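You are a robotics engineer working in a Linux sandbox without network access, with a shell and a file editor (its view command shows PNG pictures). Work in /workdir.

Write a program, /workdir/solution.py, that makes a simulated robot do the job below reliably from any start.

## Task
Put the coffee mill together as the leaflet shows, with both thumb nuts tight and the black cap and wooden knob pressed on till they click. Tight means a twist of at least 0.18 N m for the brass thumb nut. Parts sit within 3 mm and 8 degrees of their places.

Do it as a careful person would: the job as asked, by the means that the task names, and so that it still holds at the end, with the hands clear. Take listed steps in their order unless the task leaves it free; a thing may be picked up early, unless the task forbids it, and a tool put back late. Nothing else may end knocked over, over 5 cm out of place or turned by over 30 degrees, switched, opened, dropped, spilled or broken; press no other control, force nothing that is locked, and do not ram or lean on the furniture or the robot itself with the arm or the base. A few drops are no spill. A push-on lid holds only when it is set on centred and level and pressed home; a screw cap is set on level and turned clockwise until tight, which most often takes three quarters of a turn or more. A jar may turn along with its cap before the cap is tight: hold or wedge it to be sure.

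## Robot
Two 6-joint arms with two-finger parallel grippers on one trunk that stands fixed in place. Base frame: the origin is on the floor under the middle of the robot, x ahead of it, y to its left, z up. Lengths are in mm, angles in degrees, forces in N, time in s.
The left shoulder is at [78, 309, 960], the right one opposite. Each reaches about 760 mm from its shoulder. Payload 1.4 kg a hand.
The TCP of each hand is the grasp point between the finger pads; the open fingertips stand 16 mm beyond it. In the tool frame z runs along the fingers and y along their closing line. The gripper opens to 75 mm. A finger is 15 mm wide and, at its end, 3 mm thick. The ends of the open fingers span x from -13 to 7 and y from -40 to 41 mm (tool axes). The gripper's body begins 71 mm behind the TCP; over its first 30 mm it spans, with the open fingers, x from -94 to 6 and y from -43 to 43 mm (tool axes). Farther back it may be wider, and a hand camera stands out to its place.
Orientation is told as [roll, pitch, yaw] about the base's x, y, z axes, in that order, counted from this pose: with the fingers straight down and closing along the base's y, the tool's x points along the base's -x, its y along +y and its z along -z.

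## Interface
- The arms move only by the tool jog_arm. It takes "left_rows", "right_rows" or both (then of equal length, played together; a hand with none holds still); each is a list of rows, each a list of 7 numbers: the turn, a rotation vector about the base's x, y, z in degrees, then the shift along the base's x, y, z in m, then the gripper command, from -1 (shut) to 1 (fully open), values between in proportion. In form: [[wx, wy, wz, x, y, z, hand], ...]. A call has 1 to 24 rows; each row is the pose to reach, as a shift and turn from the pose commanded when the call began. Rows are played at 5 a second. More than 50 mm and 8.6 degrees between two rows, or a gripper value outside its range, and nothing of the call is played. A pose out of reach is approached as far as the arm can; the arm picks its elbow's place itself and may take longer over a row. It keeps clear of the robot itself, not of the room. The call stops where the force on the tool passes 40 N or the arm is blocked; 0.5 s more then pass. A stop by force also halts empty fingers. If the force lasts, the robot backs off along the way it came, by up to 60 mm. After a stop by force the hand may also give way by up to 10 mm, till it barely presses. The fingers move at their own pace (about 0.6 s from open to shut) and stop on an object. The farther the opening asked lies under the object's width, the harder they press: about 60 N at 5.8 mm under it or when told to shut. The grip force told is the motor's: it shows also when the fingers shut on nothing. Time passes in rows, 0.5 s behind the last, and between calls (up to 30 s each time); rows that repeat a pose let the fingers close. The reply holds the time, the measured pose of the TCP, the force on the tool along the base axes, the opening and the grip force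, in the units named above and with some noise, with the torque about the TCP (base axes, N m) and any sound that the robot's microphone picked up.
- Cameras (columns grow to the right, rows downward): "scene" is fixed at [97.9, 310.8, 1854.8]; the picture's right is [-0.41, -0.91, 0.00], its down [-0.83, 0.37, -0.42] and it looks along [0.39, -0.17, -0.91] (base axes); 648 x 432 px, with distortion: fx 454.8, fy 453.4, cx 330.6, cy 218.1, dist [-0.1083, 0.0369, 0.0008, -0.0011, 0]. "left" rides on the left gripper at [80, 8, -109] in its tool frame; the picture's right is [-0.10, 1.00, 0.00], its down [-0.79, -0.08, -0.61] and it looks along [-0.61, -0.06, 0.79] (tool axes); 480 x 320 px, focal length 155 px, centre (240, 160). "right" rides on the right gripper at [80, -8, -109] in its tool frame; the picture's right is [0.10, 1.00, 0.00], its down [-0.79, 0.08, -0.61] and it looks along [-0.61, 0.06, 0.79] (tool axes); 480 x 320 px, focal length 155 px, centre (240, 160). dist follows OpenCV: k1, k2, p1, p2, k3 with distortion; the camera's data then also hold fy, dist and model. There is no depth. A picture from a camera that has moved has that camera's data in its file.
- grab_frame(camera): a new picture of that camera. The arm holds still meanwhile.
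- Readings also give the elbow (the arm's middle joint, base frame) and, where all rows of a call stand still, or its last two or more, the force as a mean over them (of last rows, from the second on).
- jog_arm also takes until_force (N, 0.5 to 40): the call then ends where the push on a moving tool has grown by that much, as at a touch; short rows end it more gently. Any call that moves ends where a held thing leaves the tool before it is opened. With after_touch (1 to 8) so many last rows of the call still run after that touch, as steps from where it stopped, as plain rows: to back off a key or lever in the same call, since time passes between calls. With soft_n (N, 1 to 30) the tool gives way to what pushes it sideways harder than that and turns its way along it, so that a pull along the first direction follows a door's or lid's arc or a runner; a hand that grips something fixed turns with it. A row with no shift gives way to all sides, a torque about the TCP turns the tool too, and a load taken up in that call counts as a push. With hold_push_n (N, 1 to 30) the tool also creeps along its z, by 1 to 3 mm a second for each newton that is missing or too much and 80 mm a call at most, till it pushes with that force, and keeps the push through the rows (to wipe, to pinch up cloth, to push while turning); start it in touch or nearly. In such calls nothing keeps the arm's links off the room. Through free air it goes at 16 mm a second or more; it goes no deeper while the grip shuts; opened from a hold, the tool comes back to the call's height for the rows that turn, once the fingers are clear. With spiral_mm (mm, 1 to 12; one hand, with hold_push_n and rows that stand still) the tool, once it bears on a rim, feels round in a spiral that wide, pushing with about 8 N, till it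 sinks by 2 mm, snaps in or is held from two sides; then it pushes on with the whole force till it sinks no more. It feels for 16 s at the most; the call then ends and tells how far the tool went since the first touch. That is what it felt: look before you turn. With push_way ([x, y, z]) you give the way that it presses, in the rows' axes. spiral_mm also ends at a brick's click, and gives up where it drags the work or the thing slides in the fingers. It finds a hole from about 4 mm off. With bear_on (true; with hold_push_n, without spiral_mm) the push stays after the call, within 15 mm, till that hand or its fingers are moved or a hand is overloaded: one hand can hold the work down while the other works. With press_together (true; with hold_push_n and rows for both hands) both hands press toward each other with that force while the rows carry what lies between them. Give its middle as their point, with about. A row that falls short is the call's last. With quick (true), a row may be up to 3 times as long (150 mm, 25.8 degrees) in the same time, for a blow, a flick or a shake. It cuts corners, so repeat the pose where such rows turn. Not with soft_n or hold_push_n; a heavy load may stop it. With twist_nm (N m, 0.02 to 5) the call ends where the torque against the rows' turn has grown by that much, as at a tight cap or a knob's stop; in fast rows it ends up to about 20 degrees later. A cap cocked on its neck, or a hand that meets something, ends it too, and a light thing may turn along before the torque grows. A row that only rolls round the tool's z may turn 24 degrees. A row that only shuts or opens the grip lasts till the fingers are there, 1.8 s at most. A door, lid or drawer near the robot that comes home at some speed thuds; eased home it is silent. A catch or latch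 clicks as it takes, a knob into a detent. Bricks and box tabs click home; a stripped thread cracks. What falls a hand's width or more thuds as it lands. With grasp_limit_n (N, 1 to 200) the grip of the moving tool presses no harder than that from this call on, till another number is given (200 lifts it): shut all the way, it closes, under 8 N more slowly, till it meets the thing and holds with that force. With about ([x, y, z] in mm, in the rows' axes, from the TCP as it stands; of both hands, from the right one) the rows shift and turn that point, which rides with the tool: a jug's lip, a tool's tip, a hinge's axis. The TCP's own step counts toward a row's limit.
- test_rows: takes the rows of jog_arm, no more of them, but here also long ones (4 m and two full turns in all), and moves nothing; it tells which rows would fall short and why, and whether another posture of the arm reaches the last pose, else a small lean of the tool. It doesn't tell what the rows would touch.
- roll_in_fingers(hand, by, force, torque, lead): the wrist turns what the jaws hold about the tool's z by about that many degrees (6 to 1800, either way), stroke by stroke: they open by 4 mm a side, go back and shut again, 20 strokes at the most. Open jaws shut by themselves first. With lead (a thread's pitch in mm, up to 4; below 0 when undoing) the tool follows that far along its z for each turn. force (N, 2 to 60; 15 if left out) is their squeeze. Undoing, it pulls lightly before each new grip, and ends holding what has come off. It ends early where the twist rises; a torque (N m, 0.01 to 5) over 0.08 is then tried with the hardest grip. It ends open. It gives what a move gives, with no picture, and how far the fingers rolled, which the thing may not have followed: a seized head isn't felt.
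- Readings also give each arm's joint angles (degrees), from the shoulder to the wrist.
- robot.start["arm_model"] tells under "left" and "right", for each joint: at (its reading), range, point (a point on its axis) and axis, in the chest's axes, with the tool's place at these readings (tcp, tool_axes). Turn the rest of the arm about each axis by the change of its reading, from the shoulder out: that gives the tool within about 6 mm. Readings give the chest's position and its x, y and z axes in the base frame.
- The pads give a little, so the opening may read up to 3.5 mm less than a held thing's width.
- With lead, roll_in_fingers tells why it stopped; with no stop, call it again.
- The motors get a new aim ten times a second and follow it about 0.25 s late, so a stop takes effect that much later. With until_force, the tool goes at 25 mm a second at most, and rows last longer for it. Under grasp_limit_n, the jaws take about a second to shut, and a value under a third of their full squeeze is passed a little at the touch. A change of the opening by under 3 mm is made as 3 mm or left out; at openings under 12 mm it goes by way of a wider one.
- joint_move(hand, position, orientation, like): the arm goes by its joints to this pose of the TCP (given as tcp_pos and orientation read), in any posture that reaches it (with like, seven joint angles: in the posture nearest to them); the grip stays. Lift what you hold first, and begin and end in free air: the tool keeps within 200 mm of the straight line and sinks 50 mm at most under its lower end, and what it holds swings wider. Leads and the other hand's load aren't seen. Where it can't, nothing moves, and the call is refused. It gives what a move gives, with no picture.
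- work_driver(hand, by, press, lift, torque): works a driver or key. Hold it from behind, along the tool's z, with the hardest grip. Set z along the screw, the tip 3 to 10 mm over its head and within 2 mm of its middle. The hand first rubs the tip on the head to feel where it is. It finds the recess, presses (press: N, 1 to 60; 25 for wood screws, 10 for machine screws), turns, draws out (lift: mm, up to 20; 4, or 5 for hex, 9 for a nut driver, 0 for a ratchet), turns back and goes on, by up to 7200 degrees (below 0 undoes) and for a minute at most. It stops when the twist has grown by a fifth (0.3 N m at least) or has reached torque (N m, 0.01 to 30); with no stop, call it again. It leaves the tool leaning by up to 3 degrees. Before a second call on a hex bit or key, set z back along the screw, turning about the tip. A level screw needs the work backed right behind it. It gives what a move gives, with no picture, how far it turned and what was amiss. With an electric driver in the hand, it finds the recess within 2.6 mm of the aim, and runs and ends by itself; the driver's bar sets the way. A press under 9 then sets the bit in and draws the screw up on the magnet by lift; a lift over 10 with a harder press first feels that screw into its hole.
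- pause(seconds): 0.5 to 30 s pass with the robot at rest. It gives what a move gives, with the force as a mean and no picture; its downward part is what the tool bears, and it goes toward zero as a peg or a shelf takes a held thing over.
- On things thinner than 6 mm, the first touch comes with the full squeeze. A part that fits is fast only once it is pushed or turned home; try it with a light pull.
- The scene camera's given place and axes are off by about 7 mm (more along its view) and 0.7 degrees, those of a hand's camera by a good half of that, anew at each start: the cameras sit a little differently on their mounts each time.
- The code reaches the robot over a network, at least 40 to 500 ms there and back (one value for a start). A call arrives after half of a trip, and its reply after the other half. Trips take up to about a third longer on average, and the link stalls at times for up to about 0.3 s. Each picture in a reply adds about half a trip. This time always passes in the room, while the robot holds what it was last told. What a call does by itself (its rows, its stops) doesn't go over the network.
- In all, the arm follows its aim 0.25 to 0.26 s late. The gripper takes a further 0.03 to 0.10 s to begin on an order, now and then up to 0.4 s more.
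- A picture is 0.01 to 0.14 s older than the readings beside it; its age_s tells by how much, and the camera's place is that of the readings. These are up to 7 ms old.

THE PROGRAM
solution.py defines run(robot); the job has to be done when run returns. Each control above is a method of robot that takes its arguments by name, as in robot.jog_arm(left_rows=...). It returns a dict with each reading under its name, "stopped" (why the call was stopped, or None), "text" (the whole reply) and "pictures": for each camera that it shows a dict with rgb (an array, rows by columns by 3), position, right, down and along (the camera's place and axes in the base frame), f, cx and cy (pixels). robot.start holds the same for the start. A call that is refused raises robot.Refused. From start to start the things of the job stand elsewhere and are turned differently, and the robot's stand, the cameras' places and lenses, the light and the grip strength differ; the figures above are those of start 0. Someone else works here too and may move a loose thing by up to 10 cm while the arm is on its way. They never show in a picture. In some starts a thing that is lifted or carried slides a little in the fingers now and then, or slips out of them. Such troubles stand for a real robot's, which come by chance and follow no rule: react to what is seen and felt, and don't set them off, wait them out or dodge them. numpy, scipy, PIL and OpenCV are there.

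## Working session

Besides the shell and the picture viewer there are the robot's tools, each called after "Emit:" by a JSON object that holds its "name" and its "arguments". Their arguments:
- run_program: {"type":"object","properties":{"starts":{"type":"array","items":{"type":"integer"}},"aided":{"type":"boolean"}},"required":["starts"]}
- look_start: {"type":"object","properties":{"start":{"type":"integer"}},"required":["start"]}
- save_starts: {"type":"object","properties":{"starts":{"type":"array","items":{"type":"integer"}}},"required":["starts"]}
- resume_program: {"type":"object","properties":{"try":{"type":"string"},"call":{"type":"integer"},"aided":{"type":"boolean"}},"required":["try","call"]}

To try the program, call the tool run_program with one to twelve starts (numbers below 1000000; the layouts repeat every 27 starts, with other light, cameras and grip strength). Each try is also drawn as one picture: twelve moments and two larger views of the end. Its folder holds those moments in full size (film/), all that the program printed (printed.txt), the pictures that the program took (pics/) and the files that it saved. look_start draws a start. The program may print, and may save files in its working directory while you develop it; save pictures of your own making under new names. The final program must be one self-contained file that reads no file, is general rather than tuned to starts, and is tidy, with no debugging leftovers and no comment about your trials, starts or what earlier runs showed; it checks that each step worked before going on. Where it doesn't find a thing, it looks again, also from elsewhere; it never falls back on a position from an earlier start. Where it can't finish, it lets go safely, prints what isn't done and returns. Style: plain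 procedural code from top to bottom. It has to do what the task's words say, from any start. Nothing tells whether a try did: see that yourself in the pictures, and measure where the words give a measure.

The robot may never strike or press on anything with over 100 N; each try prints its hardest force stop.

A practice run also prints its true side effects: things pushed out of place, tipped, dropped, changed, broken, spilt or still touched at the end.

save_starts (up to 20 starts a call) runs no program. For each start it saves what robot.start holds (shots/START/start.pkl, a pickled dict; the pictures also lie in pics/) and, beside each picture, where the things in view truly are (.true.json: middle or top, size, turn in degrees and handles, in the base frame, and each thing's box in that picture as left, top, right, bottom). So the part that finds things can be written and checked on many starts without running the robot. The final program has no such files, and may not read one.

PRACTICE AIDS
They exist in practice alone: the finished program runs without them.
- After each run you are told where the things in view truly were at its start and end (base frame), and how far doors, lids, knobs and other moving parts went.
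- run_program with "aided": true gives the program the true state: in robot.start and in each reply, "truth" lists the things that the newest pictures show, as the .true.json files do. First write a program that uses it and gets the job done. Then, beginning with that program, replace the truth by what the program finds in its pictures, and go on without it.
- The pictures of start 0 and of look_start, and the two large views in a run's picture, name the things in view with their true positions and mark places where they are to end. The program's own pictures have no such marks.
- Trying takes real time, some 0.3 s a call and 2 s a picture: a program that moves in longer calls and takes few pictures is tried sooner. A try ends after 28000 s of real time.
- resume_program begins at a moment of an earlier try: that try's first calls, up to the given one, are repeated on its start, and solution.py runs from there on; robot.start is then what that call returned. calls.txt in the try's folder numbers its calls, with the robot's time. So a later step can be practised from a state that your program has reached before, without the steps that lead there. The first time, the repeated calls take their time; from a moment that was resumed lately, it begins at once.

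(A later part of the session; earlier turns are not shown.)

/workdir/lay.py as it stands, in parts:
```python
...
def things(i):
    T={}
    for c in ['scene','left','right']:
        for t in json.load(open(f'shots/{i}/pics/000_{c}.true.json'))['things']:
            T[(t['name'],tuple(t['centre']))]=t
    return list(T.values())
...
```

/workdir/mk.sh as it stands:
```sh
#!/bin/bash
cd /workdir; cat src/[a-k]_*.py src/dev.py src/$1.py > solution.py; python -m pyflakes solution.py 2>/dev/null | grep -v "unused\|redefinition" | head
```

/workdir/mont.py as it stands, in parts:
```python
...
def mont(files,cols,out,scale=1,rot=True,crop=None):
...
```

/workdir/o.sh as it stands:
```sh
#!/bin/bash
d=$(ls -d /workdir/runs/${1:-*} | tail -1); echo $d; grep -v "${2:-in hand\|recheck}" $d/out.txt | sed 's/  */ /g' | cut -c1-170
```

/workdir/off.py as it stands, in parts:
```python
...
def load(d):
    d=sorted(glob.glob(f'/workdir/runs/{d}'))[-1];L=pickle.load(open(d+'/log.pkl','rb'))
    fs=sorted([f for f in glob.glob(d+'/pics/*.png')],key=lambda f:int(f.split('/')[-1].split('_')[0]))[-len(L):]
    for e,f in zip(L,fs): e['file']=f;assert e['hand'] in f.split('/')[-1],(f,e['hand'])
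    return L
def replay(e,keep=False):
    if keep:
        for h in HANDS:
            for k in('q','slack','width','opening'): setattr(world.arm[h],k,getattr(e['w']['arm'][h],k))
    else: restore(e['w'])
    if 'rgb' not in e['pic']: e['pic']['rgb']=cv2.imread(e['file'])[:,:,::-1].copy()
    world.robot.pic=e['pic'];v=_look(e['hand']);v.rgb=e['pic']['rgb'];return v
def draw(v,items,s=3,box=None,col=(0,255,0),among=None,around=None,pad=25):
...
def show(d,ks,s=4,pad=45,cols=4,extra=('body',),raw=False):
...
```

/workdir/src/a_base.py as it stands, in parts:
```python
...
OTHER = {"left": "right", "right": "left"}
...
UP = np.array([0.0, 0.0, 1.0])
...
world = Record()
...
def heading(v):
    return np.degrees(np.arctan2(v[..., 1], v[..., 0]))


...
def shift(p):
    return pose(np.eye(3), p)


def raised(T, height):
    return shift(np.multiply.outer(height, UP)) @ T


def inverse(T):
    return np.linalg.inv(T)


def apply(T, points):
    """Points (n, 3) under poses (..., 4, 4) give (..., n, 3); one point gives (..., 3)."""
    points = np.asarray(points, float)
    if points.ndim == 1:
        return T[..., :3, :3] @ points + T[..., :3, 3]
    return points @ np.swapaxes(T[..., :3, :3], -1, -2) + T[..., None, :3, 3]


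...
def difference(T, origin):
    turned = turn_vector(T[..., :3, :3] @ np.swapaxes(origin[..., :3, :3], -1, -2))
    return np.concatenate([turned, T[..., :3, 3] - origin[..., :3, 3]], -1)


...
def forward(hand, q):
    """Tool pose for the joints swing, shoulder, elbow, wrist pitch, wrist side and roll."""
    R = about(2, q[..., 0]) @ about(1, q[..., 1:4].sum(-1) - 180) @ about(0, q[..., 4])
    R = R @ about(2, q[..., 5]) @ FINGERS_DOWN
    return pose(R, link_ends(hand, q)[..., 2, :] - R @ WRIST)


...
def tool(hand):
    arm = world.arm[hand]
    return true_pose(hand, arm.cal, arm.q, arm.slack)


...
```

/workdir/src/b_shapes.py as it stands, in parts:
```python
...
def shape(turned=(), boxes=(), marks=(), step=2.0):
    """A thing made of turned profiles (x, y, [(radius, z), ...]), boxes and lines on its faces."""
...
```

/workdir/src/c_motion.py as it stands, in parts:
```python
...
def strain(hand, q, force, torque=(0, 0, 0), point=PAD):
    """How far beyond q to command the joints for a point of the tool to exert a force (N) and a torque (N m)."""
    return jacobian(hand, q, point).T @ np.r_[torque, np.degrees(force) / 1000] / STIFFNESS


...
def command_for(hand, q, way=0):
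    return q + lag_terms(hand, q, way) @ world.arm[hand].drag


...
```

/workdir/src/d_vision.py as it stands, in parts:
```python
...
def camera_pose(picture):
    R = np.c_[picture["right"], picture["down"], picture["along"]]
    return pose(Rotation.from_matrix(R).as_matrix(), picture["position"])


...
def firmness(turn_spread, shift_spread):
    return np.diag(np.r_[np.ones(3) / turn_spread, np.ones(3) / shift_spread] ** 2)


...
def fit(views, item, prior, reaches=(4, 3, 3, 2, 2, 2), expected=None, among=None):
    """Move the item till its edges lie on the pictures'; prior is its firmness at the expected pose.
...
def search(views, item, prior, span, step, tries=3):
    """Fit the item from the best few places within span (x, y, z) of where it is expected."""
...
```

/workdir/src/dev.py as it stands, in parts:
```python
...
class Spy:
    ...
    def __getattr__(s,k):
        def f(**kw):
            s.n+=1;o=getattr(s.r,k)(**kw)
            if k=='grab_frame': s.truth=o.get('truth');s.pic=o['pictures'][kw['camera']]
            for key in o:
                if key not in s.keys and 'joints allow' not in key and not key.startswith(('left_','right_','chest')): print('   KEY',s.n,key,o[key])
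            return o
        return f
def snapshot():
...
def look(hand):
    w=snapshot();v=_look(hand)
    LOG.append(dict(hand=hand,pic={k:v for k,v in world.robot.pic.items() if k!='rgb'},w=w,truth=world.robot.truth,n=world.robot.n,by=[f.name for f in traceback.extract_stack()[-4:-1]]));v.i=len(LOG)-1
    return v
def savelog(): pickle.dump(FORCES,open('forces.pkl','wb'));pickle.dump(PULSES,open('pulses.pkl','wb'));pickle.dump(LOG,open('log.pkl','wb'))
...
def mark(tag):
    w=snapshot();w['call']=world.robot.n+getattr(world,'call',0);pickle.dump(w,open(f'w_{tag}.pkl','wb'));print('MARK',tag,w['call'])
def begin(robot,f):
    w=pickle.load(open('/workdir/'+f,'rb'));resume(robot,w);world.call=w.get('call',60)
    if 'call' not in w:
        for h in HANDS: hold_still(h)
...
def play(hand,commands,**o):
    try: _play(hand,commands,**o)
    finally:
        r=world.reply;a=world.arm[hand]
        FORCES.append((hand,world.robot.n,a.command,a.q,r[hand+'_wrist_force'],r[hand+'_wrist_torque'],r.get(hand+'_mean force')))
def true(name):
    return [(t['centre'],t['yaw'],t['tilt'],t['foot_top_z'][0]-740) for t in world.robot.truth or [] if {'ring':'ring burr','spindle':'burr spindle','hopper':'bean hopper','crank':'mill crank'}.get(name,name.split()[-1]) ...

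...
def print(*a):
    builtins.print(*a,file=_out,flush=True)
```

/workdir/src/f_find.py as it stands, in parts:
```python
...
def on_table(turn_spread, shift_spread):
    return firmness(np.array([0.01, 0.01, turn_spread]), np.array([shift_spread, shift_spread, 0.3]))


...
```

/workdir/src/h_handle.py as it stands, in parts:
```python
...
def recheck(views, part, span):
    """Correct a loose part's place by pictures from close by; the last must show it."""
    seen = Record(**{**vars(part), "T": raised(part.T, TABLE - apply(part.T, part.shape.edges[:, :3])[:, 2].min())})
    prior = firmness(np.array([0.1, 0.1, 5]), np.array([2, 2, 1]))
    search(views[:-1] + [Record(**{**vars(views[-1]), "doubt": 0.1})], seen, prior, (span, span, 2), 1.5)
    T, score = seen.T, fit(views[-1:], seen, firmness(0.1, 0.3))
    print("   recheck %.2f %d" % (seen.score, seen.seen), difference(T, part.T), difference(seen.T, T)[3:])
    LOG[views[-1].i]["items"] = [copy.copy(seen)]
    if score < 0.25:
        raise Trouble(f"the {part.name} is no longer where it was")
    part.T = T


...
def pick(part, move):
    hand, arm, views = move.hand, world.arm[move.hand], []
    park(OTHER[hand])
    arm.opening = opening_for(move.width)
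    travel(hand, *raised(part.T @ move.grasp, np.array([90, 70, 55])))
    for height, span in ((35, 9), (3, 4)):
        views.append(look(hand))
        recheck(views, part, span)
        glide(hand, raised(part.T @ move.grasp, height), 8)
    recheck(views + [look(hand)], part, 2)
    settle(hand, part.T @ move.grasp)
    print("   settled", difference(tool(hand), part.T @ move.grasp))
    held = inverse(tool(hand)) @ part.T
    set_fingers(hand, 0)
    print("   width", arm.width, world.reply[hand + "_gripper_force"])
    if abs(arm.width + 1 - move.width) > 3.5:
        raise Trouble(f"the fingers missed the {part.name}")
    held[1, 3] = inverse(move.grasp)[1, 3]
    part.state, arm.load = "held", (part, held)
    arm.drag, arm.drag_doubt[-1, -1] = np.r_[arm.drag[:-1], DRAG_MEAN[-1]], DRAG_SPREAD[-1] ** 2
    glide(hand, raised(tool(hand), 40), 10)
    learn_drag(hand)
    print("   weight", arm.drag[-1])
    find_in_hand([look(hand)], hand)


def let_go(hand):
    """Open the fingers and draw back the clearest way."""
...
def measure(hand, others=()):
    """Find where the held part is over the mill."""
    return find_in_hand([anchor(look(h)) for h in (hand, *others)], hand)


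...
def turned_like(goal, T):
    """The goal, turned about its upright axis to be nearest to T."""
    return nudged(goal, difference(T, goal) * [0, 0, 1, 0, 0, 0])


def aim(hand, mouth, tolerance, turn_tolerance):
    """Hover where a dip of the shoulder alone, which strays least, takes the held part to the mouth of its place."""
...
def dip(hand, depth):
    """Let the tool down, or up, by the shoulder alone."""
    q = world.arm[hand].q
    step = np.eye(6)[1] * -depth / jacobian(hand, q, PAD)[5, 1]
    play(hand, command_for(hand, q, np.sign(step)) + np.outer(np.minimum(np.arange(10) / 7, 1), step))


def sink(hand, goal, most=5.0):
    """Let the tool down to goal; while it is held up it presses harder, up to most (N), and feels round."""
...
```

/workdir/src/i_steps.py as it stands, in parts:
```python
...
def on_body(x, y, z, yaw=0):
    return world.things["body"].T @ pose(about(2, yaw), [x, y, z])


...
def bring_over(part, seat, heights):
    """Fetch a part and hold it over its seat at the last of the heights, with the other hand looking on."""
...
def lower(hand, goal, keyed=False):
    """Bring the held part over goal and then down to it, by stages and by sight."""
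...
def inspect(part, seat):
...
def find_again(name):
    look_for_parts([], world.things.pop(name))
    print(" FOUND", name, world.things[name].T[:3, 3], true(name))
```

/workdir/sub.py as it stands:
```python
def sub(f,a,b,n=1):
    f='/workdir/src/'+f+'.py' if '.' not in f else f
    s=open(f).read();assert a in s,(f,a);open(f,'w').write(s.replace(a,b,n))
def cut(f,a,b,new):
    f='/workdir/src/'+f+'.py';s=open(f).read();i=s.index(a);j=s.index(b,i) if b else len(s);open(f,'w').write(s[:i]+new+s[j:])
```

Emit:
{"name": "resume_program", "arguments": {"try": "035_start0", "call": 613, "aided": true}}

```text
start 0: the program crashed; ended at 1539 s after 308 calls; force stops 0; side effects: none; picture: runs/036_start0/film.png
truly, at the start (base frame, mm): grounds drawer middle [523.0, -332.0, 761.0], turned -16.0 degrees; ring burr middle [524.0, 345.0, 749.0], turned 86.0 degrees; burr spindle middle [683.0, 69.0, 806.0], turned -53.0 degrees; bean hopper middle [420.0, -49.0, 763.0], turned -48.0 degrees; brass bush middle [432.0, 346.0, 749.0], turned 161.0 degrees; hopper lid middle [545.0, 497.0, 752.0], turned 77.0 degrees; grind dial middle [452.0, 112.0, 749.0], turned 45.0 degrees; mill crank middle [567.0, -209.0, 755.0], turned -157.0 degrees; brass thumb nut middle [659.0, -200.0, 749.0], turned 104.0 degrees; brass thumb nut middle [539.0, -133.0, 749.0], turned 80.0 degrees; black spindle cap middle [477.0, 217.0, 750.0], turned -174.0 degrees; wooden crank knob middle [426.0, -208.0, 754.0], turned 67.0 degrees; leaflet middle [679.0, 456.0, 888.0], turned -93.0 degrees
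truly, at the end (base frame, mm): grounds drawer middle [565.0, 102.0, 771.0], turned -92.0 degrees; bean hopper middle [580.0, 102.0, 841.0], turned -92.0 degrees; hopper lid middle [580.0, 101.0, 870.0], turned 35.0 degrees; grind dial middle [580.0, 102.0, 891.0], turned 32.0 degrees; mill crank middle [581.0, 54.0, 913.0], turned -88.0 degrees; brass thumb nut middle [659.0, -200.0, 749.0], turned 104.0 degrees; brass thumb nut middle [539.0, -133.0, 749.0], turned 80.0 degrees; black spindle cap middle [580.0, 101.0, 930.0], turned 172.0 degrees; wooden crank knob middle [390.0, -65.0, 754.0], turned 168.0 degrees; leaflet middle [679.0, 456.0, 888.0], turned -93.0 degrees
Traceback (most recent call last):
  File "solution.py", line 1757, in run
    h,seat=bo('knob',seat,[5,25,45]);part=world.things['knob']
    ^^^^^^
TypeError: cannot unpack non-iterable NoneType object
```

```bash
cd /workdir && ./o.sh
```

```text
/workdir/runs/036_start0
 plan crank right False 0.24 0.95 0.9554566362244326 [ 13.93 61.43 63.06 28.94 -9.12 -17.61] [ 43.39 41.45 101.51 10.99 10.66 20.71]
 settled [-0.77 0.21 -0.16 -0.49 0.29 1.36]
 width 21.8 59.7
 weight 1.0796517436171644
 down [ 0.1 -0.29 -0.17 1.08 0.11 1.51]
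 plan crank left True 0.88 0.97 0.9554566362244326 [-36.84 31.74 128.99 -21.51 -11.01 -12.48] [-13.81 41.9 65.59 40.97 -29.32 -38.6 ]
the crank is no longer where it was
 FOUND crank [447.51 13.26 740.04] [([471.0, -39.0, 755.0], -70.0, 0, 0.0)]
 plan crank left True 0.90 0.99 0.9554566362244326 [-36.01 39.4 113.9 -15.25 -1.96 -2.18] [-13.81 41.9 65.59 40.97 -29.32 -38.6 ]
 settled [-0.31 0.41 -0.25 -0.71 0.84 1.24]
 width 21.8 59.9
 weight 1.1664938669303078
 watch [ 28.62 -64.23 17.92 253.98 -19.36 35.28]
 lower 76 [-0.77 -0.24 0.76 -0.1 5.6 13.11] 1.17
 lower 79 [-0.62 -0.26 -0.3 -0.85 -2.36 10.41] 1.27
 lower 82 [-0.42 0.35 -0.25 -1.36 -2.15 -3.04] 1.22
 aim 84 [ 0.23 -0.97 0.23 1.47 2.13 1.55] [ 0.09 -0.27 0.02 2.88 4.28 0.34]
 aim 96 [-0.77 -0.8 0.37 -0.51 -0.3 0.5 ] [-0.25 -0.25 0.04 -1.04 -0.6 0.11]
 aim 102 [-0.89 -1.41 -0.15 0.64 -0.74 -2.09] [-0.31 -0.54 -0.01 1.31 -1.48 -0.46]
 aim 107 [-0.68 -0.57 2. 0.6 1.25 -1.86] [-0.24 -0.26 0.2 1.24 2.48 -0.41]
 aim 114 [-1.39 -0.15 2.46 -0.29 -0.48 -0.36] [-0.47 -0.06 0.25 -0.57 -0.95 -0.08]
 sink 116 0.0 [ 0.15 0.68 -0.41 -1.96 -1.27 -1.16]
 enter 118 [-0.17 0.74 -0.73 -0.14 -1.79 -5.88] [([579.0, 53.0, 941.0], -93.0, 2, 186.0)]
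MARK crank0 731
 aim 120 [-0.05 -1.32 0. 0.31 1.79 -1.17] [-0.03 -0.48 0. 0.87 4.44 -0.26]
 aim 125 [-0.84 -0.9 -0. -0.14 -0.15 -0.38] [-0.28 -0.31 -0. -0.31 -0.39 -0.08]
 flats 35 28.03149663733757
 35 [ 0.08 -0.22 0.47 1.86 -0.54 0.05]
 40 [-0.17 0.01 -0.36 -1.34 -0.61 0.76]
 45 [-0.15 0.21 -0.48 -1.81 -0.4 0.71]
 50 [-0.33 0.09 -0.38 -1.28 -0.42 0.6 ]
 55 [-0.08 -0.13 -0.35 -1.02 -0.57 0.8 ]
 60 [-0.18 0.03 -0.54 -1.1 -0.29 0.63]
 65 [-0.21 0.68 -0.43 -1.89 -0.54 -4.72]
 lower 138 [-0.14 0.1 -0.82 -0.22 -0.53 9.48] 1.22
 lower 141 [-0.4 -0.41 -0.52 -0.09 -0.26 2.14] 1.30
 sink 144 0.0 [-0.4 -0.23 -0.23 -0.3 -0.51 3. ]
 sink 145 0 [-0.38 -0.13 -0.22 -0.63 -0.19 2.47]
 sink 146 1 [-0.2 0.11 -0.16 -0.19 0.14 0.28]
 INSPECT crank 0.63 225 [ 1.71 -0.72 0.39 -0.05 -0.05 -0.25] [([580.0, 55.0, 914.0], -92.0, 2, 157.0)]
MARK crank 764
 plan cap left True 0.89 0.95 0.9972216685393743 [-10.36 31.67 138.42 -38.08 -0.4 -0.37] [-19.92 28.98 88.51 14.52 -0.7 -0.63]
 settled [ 0.05 0.41 0.05 -1.68 0.46 2.49]
 width 24.8 59.7
 weight 0.4182959451995827
 watch [ 78.4 -22.15 21.02 287.51 28.37 14.96]
 lower 178 [-1. -1.52 -0. -0.09 -3.48 19.32] 0.42
 lower 181 [-0.32 -0.5 0. 1.13 0.3 18.05] 0.14
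 lower 184 [-0.4 -0.74 0. 0.49 0.48 1.22] -0.00
 aim 186 [ 0.26 0.22 0. -0.51 -0.49 -2.74] [ 0.05 -0.02 0. -1.21 -1.24 -0.61]
 aim 189 [ 0.23 -1.49 0. 0.37 -0.12 3.87] [ 0.13 -0.37 0. 0.76 -0.24 0.86]
 sink 191 0.0 [-0.06 0.08 0.14 0.05 0.26 7.54]
 sink 192 0 [-0.13 0.06 0.09 -0.09 0.19 3.19]
 sink 193 0 [-0.22 -0.26 0.13 0.99 -0.04 2.77]
 sink 194 1 [-0.33 -0.37 0.05 1.35 0.06 2.26]
 sink 195 2 [-0.2 -0.31 0.16 1.07 0.27 1.89]
 sink 196 3 [-0.59 -0.11 -0.3 0.43 -1.31 1.72]
 sink 197 4 [-0.28 -0.09 -0.08 0.04 -1.25 1.55]
 sink 198 5 [-0.45 0.18 -0.39 -0.73 -1.32 1.19]
[ 0.93 2.73 -0.92 0.05 -0.61 3.37] [([582.0, 101.0, 932.0], 174.0, 2, 181.0)]
MARK cap0 813
 INSPECT cap 0.57 84 [ 1.08 -0.54 -1.82 -0.1 -0.64 2.91] [([582.0, 101.0, 932.0], 174.0, 0, 182.0)]
 tip 0.997101963137762 [-20.1 37.87 65.24 41.89 0.06 0.08]
 press 5 [-0.39 -0.02 -0.12 0.01 -0.16 3.73]
[([584.0, 100.0, 932.0], 174.0, 1, 181.0)] [([585.0, 53.0, 913.0], -88.0, 3, 155.0)]
 press 10 [-0.19 0.63 -0.1 -2.23 0.86 0.85]
[([583.0, 101.0, 931.0], 175.0, 4, 180.0)] [([584.0, 54.0, 913.0], -89.0, 3, 155.0)]
 press 15 [ 0.32 1.73 -0.04 -6.61 2.54 -2.49]
[([581.0, 102.0, 930.0], 173.0, 5, 179.0)] [([582.0, 54.0, 913.0], -89.0, 2, 156.0)]
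 press 20 [ 0.53 2.4 -0.04 -9.58 3.5 -6.7 ]
[([580.0, 102.0, 930.0], 173.0, 6, 179.0)] [([581.0, 55.0, 913.0], -89.0, 2, 156.0)]
 press 25 [ 0.72 3.16 -0.07 -11.96 4.12 -9.71]
[([578.0, 102.0, 930.0], 173.0, 7, 178.0)] [([580.0, 55.0, 914.0], -88.0, 2, 156.0)]
 press 30 [ 0.95 3.9 -0.11 -13.24 4.39 -15.14]
[([577.0, 102.0, 930.0], 172.0, 7, 178.0)] [([580.0, 55.0, 914.0], -88.0, 2, 156.0)]
 INSPECT cap 0.73 39 [-0.1 -0.43 0.01 -0.33 -0.25 2.1 ] [([580.0, 101.0, 930.0], 172.0, 1, 180.0)]
MARK cap 854
 plan knob right False 0.19 0.82 0.9928187059717277 [20. 44.39 95.54 40.07 0.01 42.76] [40.33 49.81 85.02 45.17 0.01 38.75]
 settled [ 0.08 0.45 0.18 0.22 -0.39 0.49]
 width 27.0 59.9
 weight 0.4263342857493072
 down [ 0. -0.38 -0.01 0.6 0.97 0.13]
 plan knob left True 0.79 0.86 0.9928187059717277 [-51.95 69.64 45.94 64.44 0. -48.97] [-28.46 37.13 117.65 -64.78 -1.54 -0. ]
the knob is no longer where it was
 FOUND knob [385.77 -38.23 753.71] [([390.0, -65.0, 754.0], 168.0, 90, -2.0)]
 plan knob left True 0.80 0.84 0.9928187059717277 [-51.96 69.7 45.87 64.45 0. -45.5 ] [-28.46 37.13 117.65 -64.78 -1.54 -0. ]
the knob is no longer where it was
 FOUND knob [386.89 -38.37 753.77] [([390.0, -65.0, 754.0], 168.0, 90, -2.0)]
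```

```bash
cd /workdir && tail -8 runs/036_start0/out.txt | sed 's/  */ /g' | cut -c1-100; tail -3 runs/036_start0/calls.txt; cat > t1.py <<'E'
from off import *
L=load('036_start0');n=len(L)
ks=[k for k,e in enumerate(L) if e.get('items') and e['items'][0].name=='knob']
kp=[k for k,e in enumerate(L) if e['by'][-1]=='press']
show(L,ks[-4:],s=4,pad=40,cols=4);a=cv2.imread('v/a.png')
show(L,[kp[0]-2,kp[0]-1,kp[1],kp[-1],kp[-1]+1,kp[0]-4,kp[0]-3,kp[0]-5],s=5,pad=32,cols=4,raw=True);cv2.imwrite('v/a.png',np.vstack([a,cv2.imread('v/a.png')]))
E
python t1.py
```

```text
 recheck 0.14 57 [-0. 0. 0.07 -0.13 -0.04 0.07] [-0.05 -0.01 0.01]
the knob is no longer where it was
 FOUND knob [385.77 -38.23 753.71] [([390.0, -65.0, 754.0], 168.0, 90, -2.0)]
 plan knob left True 0.80 0.84 0.9928187059717277 [-51.96 69.7 45.87 64.45 0. -45.5 ] [-28.46 37.13 
 recheck 0.53 46 [ 0. -0. -1.32 7.84 -0. 0.06] [ 0.03 -0. -0.01]
 recheck 0.15 56 [-0. 0. -2.02 0.96 0.09 -0.11] [ 0.06 0.03 -0.02]
the knob is no longer where it was
 FOUND knob [386.89 -38.37 753.77] [([390.0, -65.0, 754.0], 168.0, 90, -2.0)]
919 1531.8 s grab_frame
920 1537.7 s jog_arm
921 1538.7 s jog_arm
```

View /workdir/v/a.png

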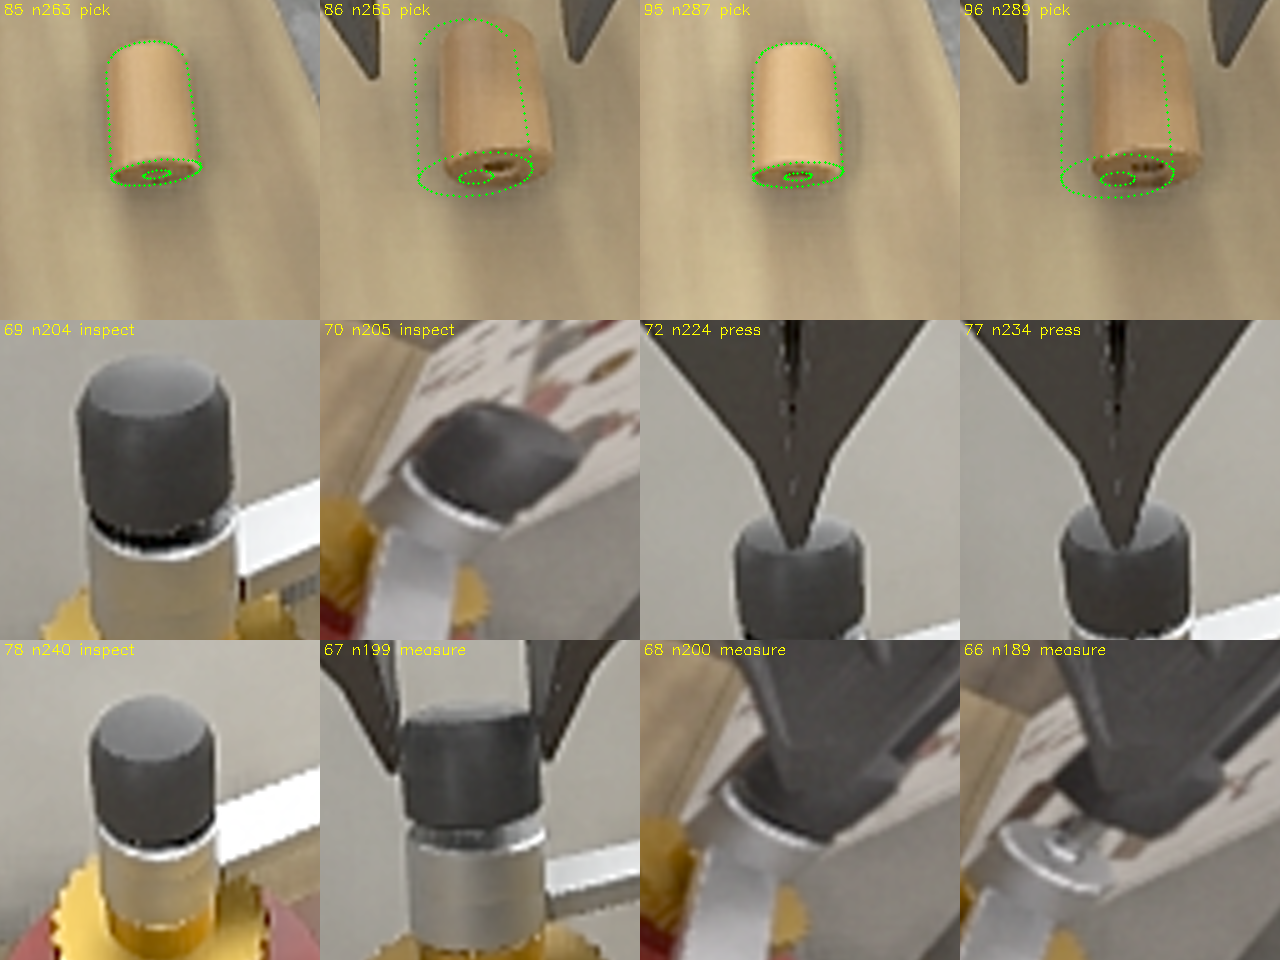

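```bash
cd /workdir && grep -n -A3 "plan knob" runs/036_start0/out.txt | sed 's/  */ /g' | cut -c1-100; cat > t1.py <<'E'
from off import *
P=builtins.print
L=load('036_start0');n=len(L)
for k in (83,84,85,86,95,96):
    v=replay(L[k]);h=v.hand;P(k,h,v.q,v.q-world.arm[h].q,v.slack,L[k]['pic']['age_s'])
    it=copy.copy(L[95]['items'][0]);v.doubt=.1
    search([v],it,firmness(np.array([.1,.1,5]),np.array([20,20,.2])),(12,12,0),1.5);P('   %.2f'%it.score,apply(it.T,it.shape.middle),heading(it.T[:3,2]),[(t['centre'],t['yaw']) for t in L[k]['truth'] if 'knob' in t['name']])
P(world.arm['left'].cal)
E
python t1.py
```

```text
114: plan knob right False 0.19 0.82 0.9928187059717277 [20. 44.39 95.54 40.07 0.01 42.76] [40.33 49
115- recheck 0.55 40 [-0. 0. 4.24 -1.58 -1.71 0.04] [-0. -0.01 -0.02]
116- recheck 0.50 50 [-0.01 0. 0.64 -0.33 0.77 0.55] [0.01 0.04 0.02]
117- recheck 0.53 59 [-0.01 0.01 0.22 -0.12 0.34 0.35] [0. 0.04 0.01]
--
124: plan knob left True 0.79 0.86 0.9928187059717277 [-51.95 69.64 45.94 64.44 0. -48.97] [-28.46 3
125- recheck 0.58 46 [-0. -0. 1.01 3.29 0.57 -0.18] [ 0.02 -0. -0.01]
126- recheck 0.14 57 [-0. 0. 0.07 -0.13 -0.04 0.07] [-0.05 -0.01 0.01]
127-the knob is no longer where it was
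--
129: plan knob left True 0.80 0.84 0.9928187059717277 [-51.96 69.7 45.87 64.45 0. -45.5 ] [-28.46 37
130- recheck 0.53 46 [ 0. -0. -1.32 7.84 -0. 0.06] [ 0.03 -0. -0.01]
131- recheck 0.15 56 [-0. 0. -2.02 0.96 0.09 -0.11] [ 0.06 0.03 -0.02]
132-the knob is no longer where it was
83 right [19.73 39.05 93.29 47.88 -1.96 47.71] [ 0.07  0.03 -0.   -0.01 -0.08 -0.07] [-0.43 -1.   -1.    1.    0.27  0.98] 0.099
   0.00 [390.66 -57.56 753.77] -98.77995338548415 [([427.0, -207.0, 797.0], -132.0)]
84 right [39.88 46.17 83.93 49.16 -0.89 38.96] [ 0.06 -0.02  0.05 -0.02 -0.09 -0.08] [ 1.  1. -1.  1.  1. -1.] 0.105
   0.17 [379.91 -47.16 753.77] -97.06832143253845 [([389.0, -63.0, 782.0], -105.0)]
85 left [-53.53  69.21  24.54  82.15  -2.   -53.03] [-0.05 -0.01 -0.08  0.13  0.01  0.05] [-0.96  0.85 -0.89  1.   -1.   -1.  ] 0.108
   0.58 [389.81 -57.4  753.77] -100.42190611543745 [([390.0, -65.0, 754.0], 168.0)]
86 left [-52.5   68.78  38.38  68.98  -1.33 -52.37] [ 0.01  0.03 -0.22  0.22 -0.03  0.02] [ 1. -1.  1. -1.  1.  1.] 0.102
   0.53 [383.19 -57.55 753.77] -100.5609691687028 [([390.0, -65.0, 754.0], 168.0)]
95 left [-53.48  69.82  23.34  82.71  -2.18 -49.74] [ 0.01  0.24 -0.62  0.45 -0.02 -0.  ] [-1.    0.97 -0.93  1.   -0.99 -1.  ] 0.129
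   0.58 [390.72 -57.41 753.77] -100.84524817650261 [([390.0, -65.0, 754.0], 168.0)]
96 left [-52.26  68.46  38.71  68.81  -1.31 -51.31] [ 0.02  0.05 -0.17  0.12 -0.01 -0.  ] [ 1. -1.  1. -1.  1. -1.] 0.099
   0.51 [383.06 -57.53 753.76] -101.38371684521022 [([390.0, -65.0, 754.0], 168.0)]
[ 0.55  0.3   0.07  3.26  1.1   4.51  0.03 -0.5   0.03  2.57  4.03 -1.31 -1.15 -0.31 -0.01  0.18 -0.03  0.08]
```

```bash
cd /workdir && grep -h "in hand" runs/036_start0/out.txt | sed 's/  */ /g;s/.*arm//' | cut -c1-40 | paste - - - | head -12; cat > t1.py <<'E'
from off import *
P=builtins.print
L=load('036_start0');n=len(L)
ims=[]
for k in (85,86):
    v=replay(L[k]);h=v.hand;T=camera_pose(L[k]['pic'])@inverse(world.arm[h].told_mount);P(difference(forward(h,v.q),T))
    ims.append(draw(v,[t for t in world.things.values() if t.name!='knob']+[world.table],2)[:440,160:800])
mont(ims,2,'v/a.png')
E
python t1.py
```

```text
 [-0.25 0.03 -0.67] [0]	 [-0.25 0.26 -0.17] [0]	 [-0.26 0.26 0.31] [0]
 [-0.77 3.07 0.09] [0.63 0.55]	 [-1.84 0.71 0.22] [0.63 0.55]	 [-1.74 0.04 -0.71] [0.61 0.55]
 [-1.72 0.04 -0.73] [0.61 0.55]	 [-1.67 0.59 -0.84] [0.63 0.55]	 [-2.41 1.15 -1.21] [0.62 0.55]
 [-2.68 0.24 -1.1 ] [0.6 0.55]	 [-2.57 0.73 -1.18] [0.61 0.56]	 [-0.66 0.2 -0.97] [0.59 0.55]
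 [-0.61 0.14 -0.97] [0.59 0.55]	 [-0.59 0.86 0.07] [0.59 0.55]	 [-0.12 -0. 0.74] [0.59 0.55]
 [-0.15 -0.07 0.7 ] [0.59 0.55]	 [-0.42 0.51 -0.81] [0.59 0.56]	 [-0.43 0.54 -0.83] [0.59 0.56]
 [-0.37 0.12 0.32] [0]	 [-0.03 -0.89 0.48] [0.61 0.59]	 [0.12 0.08 1.12] [0.62 0.58]
 [-0.18 0.77 1.01] [0.64 0.59]	 [-0.16 0.77 1.01] [0.64 0.59]	 [-0.07 0.73 -0.43] [0.64 0.59]
 [1.82 1.08 2.22] [0.57 0.52]	 [-0.15 0.26 -0.16] [0]	 [-0.3 0.06 -0.04] [0]
[ 0.  0. -0.  0.  0.  0.]
[ 0.  0. -0.  0. -0.  0.]
```

View /workdir/v/a.png

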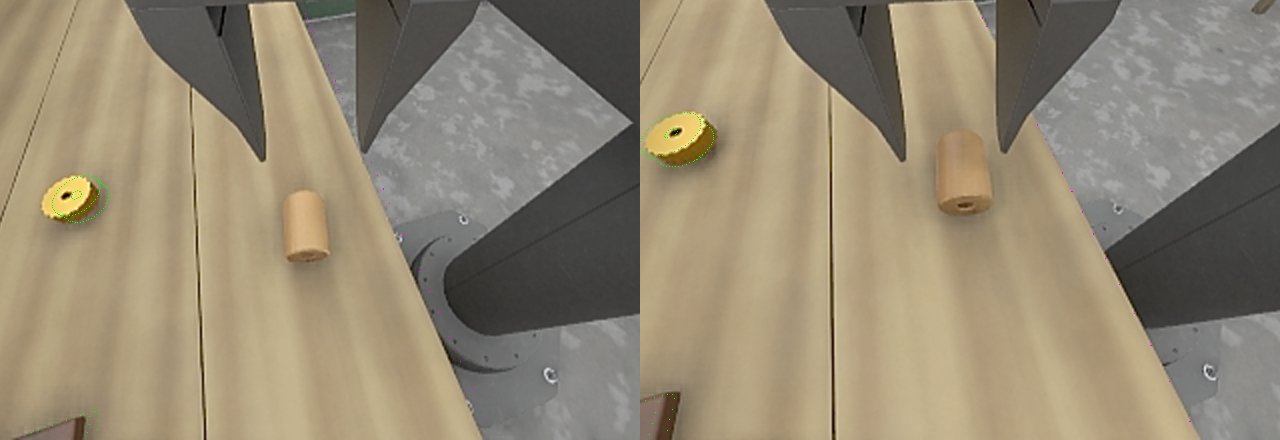

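```bash
cd /workdir && python - <<'E'
from sub import *
sub('h_handle','''    search(views[:-1] + [Record(**{**vars(views[-1]), "doubt": 0.1})], seen, prior, (span, span, 2), 1.5)
''','''    views = views[:-1] + [Record(**{**vars(views[-1]), "doubt": 0.1})]
    search(views[-1:], seen, on_table(5, span), (span, span, 0), 1.5)
    fit(views, seen, prior)
''')
sub('h_handle','((35, 9), (3, 4))','((35, 12), (3, 9))')
sub('h_handle','part, 2)','part, 5)')
sub('dev','''            return o
''','''            for l in o['text'].split('\\n'):
                if k!='grab_frame' and l and not l.startswith(('left_','right_','chest','t:')) and 'joints allow' not in l: print('   TEXT',s.n,l[:150])
            return o
''')
E
cat > src/ex4.py <<'E'
def bo(name,*a):
    for k in range(2):
        try: return bring_over(world.things[name],*a)
        except Trouble as t:
            if 'no longer' not in str(t): raise
            print(t);find_again(name)
def bear(h,seat,name):
    arm=world.arm[h];q=arm.q;pt=arm.load[1][:3,3]
    for f in range(5,36,5):
        play(h,[command_for(h,q)+strain(h,q,-x*UP,point=pt) for x in np.minimum(f+np.arange(-4,4),f)]);print(f,world.reply[h+'_wrist_force'],[k for k in world.reply if k not in world.robot.start])
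        look(h);print(true(name),true('crank'))
        if 'click' in str(world.reply['text']): break
    play(h,np.linspace(arm.command,command_for(h,q),6))
def run(robot):
    begin(robot,'runs/036_start0/w_cap0.pkl')
    try:
        h='left';part=world.things['cap'];seat=on_body(0,0,177)
        bear(h,seat,'cap');let_go(h);inspect(part,seat);mark('cap')
        seat=world.things['crank'].T@shift([95,0,5]);seat=shift(seat[:3,3])
        h,seat=bo('knob',seat,[5,25,45]);part=world.things['knob']
        lower(h,raised(seat,33));T=aim(h,raised(seat,25),.4,90);G=turned_like(seat,T)@inverse(T)@tool(h);dip(h,T[2,3]-seat[2,3]-22);sink(h,G)
        print(difference(measure(h,[OTHER[h]]),seat),true('knob'));mark('knob0');bear(h,seat,'knob');let_go(h);inspect(part,seat);mark('knob')
    finally:
        savelog()
E
./mk.sh ex4
```

```text
(no output)
```

Emit:
{"name": "resume_program", "arguments": {"try": "036_start0", "call": 813, "aided": true}}

```text
start 0: the program crashed; ended at 1346 s after 12 calls; force stops 0; side effects: mill top is still touched; picture: runs/037_start0/film.png
truly, at the start (base frame, mm): grounds drawer middle [523.0, -332.0, 761.0], turned -16.0 degrees; ring burr middle [524.0, 345.0, 749.0], turned 86.0 degrees; burr spindle middle [683.0, 69.0, 806.0], turned -53.0 degrees; bean hopper middle [420.0, -49.0, 763.0], turned -48.0 degrees; brass bush middle [432.0, 346.0, 749.0], turned 161.0 degrees; hopper lid middle [545.0, 497.0, 752.0], turned 77.0 degrees; grind dial middle [452.0, 112.0, 749.0], turned 45.0 degrees; mill crank middle [567.0, -209.0, 755.0], turned -157.0 degrees; brass thumb nut middle [659.0, -200.0, 749.0], turned 104.0 degrees; brass thumb nut middle [539.0, -133.0, 749.0], turned 80.0 degrees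; black spindle cap middle [477.0, 217.0, 750.0], turned -174.0 degrees; wooden crank knob middle [426.0, -208.0, 754.0], turned 67.0 degrees; leaflet middle [679.0, 456.0, 888.0], turned -93.0 degrees
truly, at the end (base frame, mm): grounds drawer middle [565.0, 102.0, 771.0], turned -92.0 degrees; bean hopper middle [581.0, 101.0, 841.0], turned -92.0 degrees; hopper lid middle [581.0, 102.0, 870.0], turned 35.0 degrees; grind dial middle [582.0, 101.0, 891.0], turned 73.0 degrees; mill crank middle [571.0, 55.0, 913.0], turned -104.0 degrees; brass thumb nut middle [659.0, -200.0, 749.0], turned 104.0 degrees; brass thumb nut middle [539.0, -133.0, 749.0], turned 80.0 degrees; black spindle cap middle [582.0, 101.0, 931.0], turned 174.0 degrees; wooden crank knob middle [426.0, -208.0, 754.0], turned 67.0 degrees; leaflet middle [679.0, 456.0, 888.0], turned -93.0 degrees
Traceback (most recent call last):
  File "solution.py", line 1762, in run
    bear(h,seat,'cap');let_go(h);inspect(part,seat);mark('cap')
    ~~~~^^^^^^^^^^^^^^
  File "solution.py", line 1754, in bear
    play(h,[command_for(h,q)+strain(h,q,-x*UP,point=pt) for x in np.minimum(f+np.arange(-4,4),f)]);print(f,world.reply[h+'_wrist_force'],[k for k in world.reply if k not in world.robot.start])
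    ~~~~^^^^^^^^^^^^^^^^^^^^^^^^^^^^^^^^^^^^^^^^^^^^^^^^^^^^^^^^^^^^^^^^^^^^^^^^^^^^^^^^^^^^^^^^^^
  File "solution.py", line 1734, in play
    try: _play(hand,commands,**o)
         ~~~~~^^^^^^^^^^^^^^^^^^^
  File "solution.py", line 467, in play
    raise Trouble(f"the {hand} arm was stopped: {reason}")
<run_path>.Trouble: the left arm was stopped: stopped in row 8 (left hand): the arm was blocked; the commanded pose is now the measured one
```

```bash
cd /workdir && ./o.sh
```

```text
/workdir/runs/037_start0
5 [-1.6, -0.2, 3.3] ['left_mean force', 'right_mean force', "left joints allow a turn about the tool's z of"]
[([582.0, 101.0, 932.0], 174.0, 2, 181.0)] [([570.0, 56.0, 913.0], -104.0, 2, 156.0)]
10 [1.6, -0.7, 9.5] ['left_mean force', 'right_mean force', "left joints allow a turn about the tool's z of"]
[([582.0, 101.0, 931.0], 174.0, 2, 181.0)] [([570.0, 56.0, 913.0], -104.0, 2, 156.0)]
15 [-1.2, 0.7, 13.6] ['left_mean force', 'right_mean force', "left joints allow a turn about the tool's z of"]
[([581.0, 101.0, 931.0], 174.0, 2, 180.0)] [([570.0, 56.0, 913.0], -104.0, 2, 156.0)]
 KEY 7 heard snap
 TEXT 7 heard: snap
20 [1.7, 0.3, 16.9] ['left_mean force', 'right_mean force', "left joints allow a turn about the tool's z of", 'heard']
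[([581.0, 101.0, 930.0], 174.0, 2, 180.0)] [([570.0, 56.0, 913.0], -104.0, 2, 156.0)]
25 [2.3, 0.0, 22.3] ['left_mean force', 'right_mean force', "left joints allow a turn about the tool's z of"]
[([581.0, 101.0, 930.0], 174.0, 2, 180.0)] [([570.0, 56.0, 913.0], -104.0, 2, 156.0)]
 KEY 11 stops so far 1
 KEY 11 stopped in row 8 (left hand) the arm was blocked; the commanded pose is now the measured one
 TEXT 11 stops so far: 1
 TEXT 11 stopped in row 8 (left hand): the arm was blocked; the commanded pose is now the measured one
 KEY 12 stops so far 1
 TEXT 12 stops so far: 1
```

```bash
cd /workdir && sed -i "s/if 'click' in str(world.reply\['text'\]): break/if 'heard' in world.reply: break/" src/ex4.py && ./mk.sh ex4
```

```text
(no output)
```

Emit:
{"name": "resume_program", "arguments": {"try": "036_start0", "call": 813, "aided": true}}

```text
start 0: the program crashed; ended at 1475 s after 91 calls; force stops 0; side effects: mill crank is still touched; mill knob is still touched; picture: runs/038_start0/film.png
truly, at the start (base frame, mm): grounds drawer middle [523.0, -332.0, 761.0], turned -16.0 degrees; ring burr middle [524.0, 345.0, 749.0], turned 86.0 degrees; burr spindle middle [683.0, 69.0, 806.0], turned -53.0 degrees; bean hopper middle [420.0, -49.0, 763.0], turned -48.0 degrees; brass bush middle [432.0, 346.0, 749.0], turned 161.0 degrees; hopper lid middle [545.0, 497.0, 752.0], turned 77.0 degrees; grind dial middle [452.0, 112.0, 749.0], turned 45.0 degrees; mill crank middle [567.0, -209.0, 755.0], turned -157.0 degrees; brass thumb nut middle [659.0, -200.0, 749.0], turned 104.0 degrees; brass thumb nut middle [539.0, -133.0, 749.0], turned 80.0 degrees; black spindle cap middle [477.0, 217.0, 750.0], turned -174.0 degrees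; wooden crank knob middle [426.0, -208.0, 754.0], turned 67.0 degrees; leaflet middle [679.0, 456.0, 888.0], turned -93.0 degrees
truly, at the end (base frame, mm): grounds drawer middle [565.0, 102.0, 771.0], turned -92.0 degrees; bean hopper middle [581.0, 101.0, 841.0], turned -92.0 degrees; hopper lid middle [581.0, 100.0, 870.0], turned 35.0 degrees; grind dial middle [580.0, 98.0, 891.0], turned 70.0 degrees; mill crank middle [564.0, 53.0, 912.0], turned -110.0 degrees; brass thumb nut middle [659.0, -200.0, 749.0], turned 104.0 degrees; brass thumb nut middle [539.0, -133.0, 749.0], turned 80.0 degrees; black spindle cap middle [579.0, 96.0, 931.0], turned 168.0 degrees; wooden crank knob middle [571.0, 8.0, 904.0], turned -165.0 degrees; leaflet middle [679.0, 456.0, 888.0], turned -93.0 degrees
Traceback (most recent call last):
  File "solution.py", line 1766, in run
    print(difference(measure(h,[OTHER[h]]),seat),true('knob'));mark('knob0');bear(h,seat,'knob');let_go(h);inspect(part,seat);mark('knob')
                                                                             ~~~~^^^^^^^^^^^^^^^
  File "solution.py", line 1754, in bear
    play(h,[command_for(h,q)+strain(h,q,-x*UP,point=pt) for x in np.minimum(f+np.arange(-4,4),f)]);print(f,world.reply[h+'_wrist_force'],[k for k in world.reply if k not in world.robot.start])
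    ~~~~^^^^^^^^^^^^^^^^^^^^^^^^^^^^^^^^^^^^^^^^^^^^^^^^^^^^^^^^^^^^^^^^^^^^^^^^^^^^^^^^^^^^^^^^^^
  File "solution.py", line 1734, in play
    try: _play(hand,commands,**o)
         ~~~~~^^^^^^^^^^^^^^^^^^^
  File "solution.py", line 467, in play
    raise Trouble(f"the {hand} arm was stopped: {reason}")
<run_path>.Trouble: the right arm was stopped: stopped in row 7 (right hand): the arm was blocked (hand on something outside); the commanded pose is now the measured one
```

```bash
cd /workdir && ./o.sh
```

```text
/workdir/runs/038_start0
5 [0.3, 0.1, 3.3] ['left_mean force', 'right_mean force', "left joints allow a turn about the tool's z of"]
[([582.0, 101.0, 932.0], 174.0, 2, 181.0)] [([570.0, 56.0, 913.0], -104.0, 2, 156.0)]
10 [1.7, -1.5, 9.9] ['left_mean force', 'right_mean force', "left joints allow a turn about the tool's z of"]
[([581.0, 101.0, 931.0], 174.0, 2, 181.0)] [([570.0, 56.0, 913.0], -104.0, 2, 156.0)]
15 [-1.1, 0.1, 13.3] ['left_mean force', 'right_mean force', "left joints allow a turn about the tool's z of"]
[([581.0, 101.0, 931.0], 174.0, 2, 180.0)] [([570.0, 56.0, 913.0], -104.0, 2, 156.0)]
 KEY 7 heard snap
 TEXT 7 heard: snap
20 [0.4, -0.3, 16.9] ['left_mean force', 'right_mean force', "left joints allow a turn about the tool's z of", 'heard']
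[([581.0, 101.0, 930.0], 174.0, 2, 180.0)] [([570.0, 56.0, 913.0], -104.0, 2, 156.0)]
 INSPECT cap 0.61 90 [ 0.64 0.32 -1.19 -0.37 -0.33 1.63] [([581.0, 101.0, 931.0], 173.0, 0, 180.0)]
MARK cap 827
 plan knob right False 0.19 0.82 0.9928187059717277 [20. 44.39 95.54 40.07 0.01 42.76] [ 36.72 52.71 79.38 47.9 0.01 -97.64]
 settled [0.08 0.09 0.03 0.81 0.36 0.28]
 width 27.0 59.5
 weight 0.22533659657071942
 down [ 0.58 -0.07 0.01 1.35 1.62 0.03]
 plan knob right True 0.82 0.88 0.9928187059717277 [47.73 57.84 69.35 52.8 0.01 71.35] [ 32.56 39.67 112.55 -62.22 -2.56 -0. ]
 settled [-0.37 0.4 -0.03 -0.21 -0.42 -0.28]
 width 26.5 59.9
 weight 0.2813730308207879
 watch [-46.62 33.9 15.21 258.77 24.62 23.26]
 lower 54 [ 0.44 -0.2 -0. 0.17 2.98 14.45] 0.39
 lower 57 [ 0.99 -0.19 -0. 1.83 1.21 14.29] 0.23
 lower 60 [ 0.23 -0.57 -0. -0.27 -4.6 3.32] 0.21
 aim 62 [ 0.16 0.12 0. -0.21 4.26 -5.18] [ 0.14 -0.1 0. -0.14 10.88 -1.15]
 aim 65 [ 0.4 -0.17 0. 1.12 -2.39 -1.94] [ 0.17 -0.11 0. 2.96 -5.87 -0.43]
 aim 68 [ 0.59 0.18 0. -1.26 -0.79 -2.18] [ 0.24 0. 0. -2.98 -1.86 -0.48]
 aim 72 [ 0.94 -0.82 0. 0.38 -0. 0.51] [ 0.3 -0.26 0. 0.9 -0.04 0.11]
 sink 74 0.0 [ 0.3 -0.5 0.01 1.32 1.28 24.55]
 sink 75 1.0 [-0.66 0.92 0.14 -0.98 -0.07 16.58]
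 sink 76 0 [-0.1 0.1 0.09 0.09 0.73 14.43]
 sink 77 0 [-0.13 0.13 0.1 0.21 0.82 12.19]
 sink 78 0 [-0.01 -0.04 0.12 0.43 1.06 10.92]
 sink 79 1 [-0.52 0.74 -0.04 -0.42 -0.38 0.75]
[-0.5 0.45 -1.1 0.61 2.32 0.18] [([579.0, 8.0, 922.0], -165.0, 1, 162.0)]
MARK knob0 894
5 [-0.9, -0.3, 3.9] ['left_mean force', 'right_mean force', "right joints allow a turn about the tool's z of"]
[([579.0, 7.0, 920.0], -165.0, 0, 159.0)] [([569.0, 53.0, 912.0], -104.0, 5, 152.0)]
10 [0.2, 0.0, 9.0] ['left_mean force', 'right_mean force', "right joints allow a turn about the tool's z of"]
[([579.0, 5.0, 917.0], -166.0, 1, 157.0)] [([569.0, 51.0, 910.0], -104.0, 7, 148.0)]
15 [-1.2, -0.1, 12.9] ['left_mean force', 'right_mean force', "right joints allow a turn about the tool's z of"]
[([578.0, 5.0, 916.0], -166.0, 1, 155.0)] [([569.0, 51.0, 910.0], -104.0, 8, 147.0)]
20 [0.2, 0.7, 17.2] ['left_mean force', 'right_mean force', "right joints allow a turn about the tool's z of"]
[([576.0, 6.0, 899.0], -166.0, 1, 139.0)] [([567.0, 51.0, 909.0], -107.0, 9, 146.0)]
 KEY 90 stops so far 1
 KEY 90 stopped in row 7 (right hand) the arm was blocked (hand on something outside); the commanded pose is now the measured one
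 TEXT 90 stops so far: 1
 TEXT 90 stopped in row 7 (right hand): the arm was blocked (hand on something outside); the commanded pose is now the measured one
 KEY 91 stops so far 1
 TEXT 91 stops so far: 1
```

```bash
cd /workdir && cat > t1.py <<'E'
from off import *
L=load('038_start0');n=len(L)
show(L,range(n-8,n),s=3,pad=52,cols=4,raw=True)
a=cv2.imread('v/a.png');f=cv2.imread('runs/038_start0/film.png')[600:,:1248];cv2.imwrite('v/a.png',np.vstack([a,f]))
for e in L[-6:]: builtins.print([(t['name'][-5:],t['centre'],t['tilt']) for t in e['truth'] if t['name'].split()[-1] in('cap','dial','hopper','lid','spindle','bush')])
E
python t1.py
```

```text
[('opper', [581.0, 101.0, 841.0], 0), ('r lid', [581.0, 102.0, 870.0], 0), (' dial', [581.0, 101.0, 891.0], 1), ('e cap', [581.0, 100.0, 931.0], 1)]
[('opper', [581.0, 101.0, 841.0], 0), ('r lid', [581.0, 102.0, 870.0], 0), (' dial', [581.0, 101.0, 891.0], 1), ('e cap', [581.0, 100.0, 931.0], 1)]
[('opper', [581.0, 101.0, 841.0], 0), ('r lid', [580.0, 101.0, 870.0], 0), (' dial', [581.0, 100.0, 891.0], 2), ('e cap', [581.0, 99.0, 931.0], 2)]
[('opper', [581.0, 101.0, 841.0], 0), ('r lid', [581.0, 100.0, 870.0], 0), (' dial', [581.0, 98.0, 891.0], 3), ('e cap', [581.0, 96.0, 931.0], 3)]
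[('opper', [581.0, 101.0, 841.0], 0), ('r lid', [581.0, 100.0, 870.0], 0), (' dial', [581.0, 98.0, 891.0], 3), ('e cap', [580.0, 96.0, 931.0], 3)]
[('opper', [581.0, 101.0, 841.0], 0), ('r lid', [581.0, 100.0, 870.0], 0), (' dial', [580.0, 97.0, 892.0], 4), ('e cap', [580.0, 95.0, 931.0], 3)]
```

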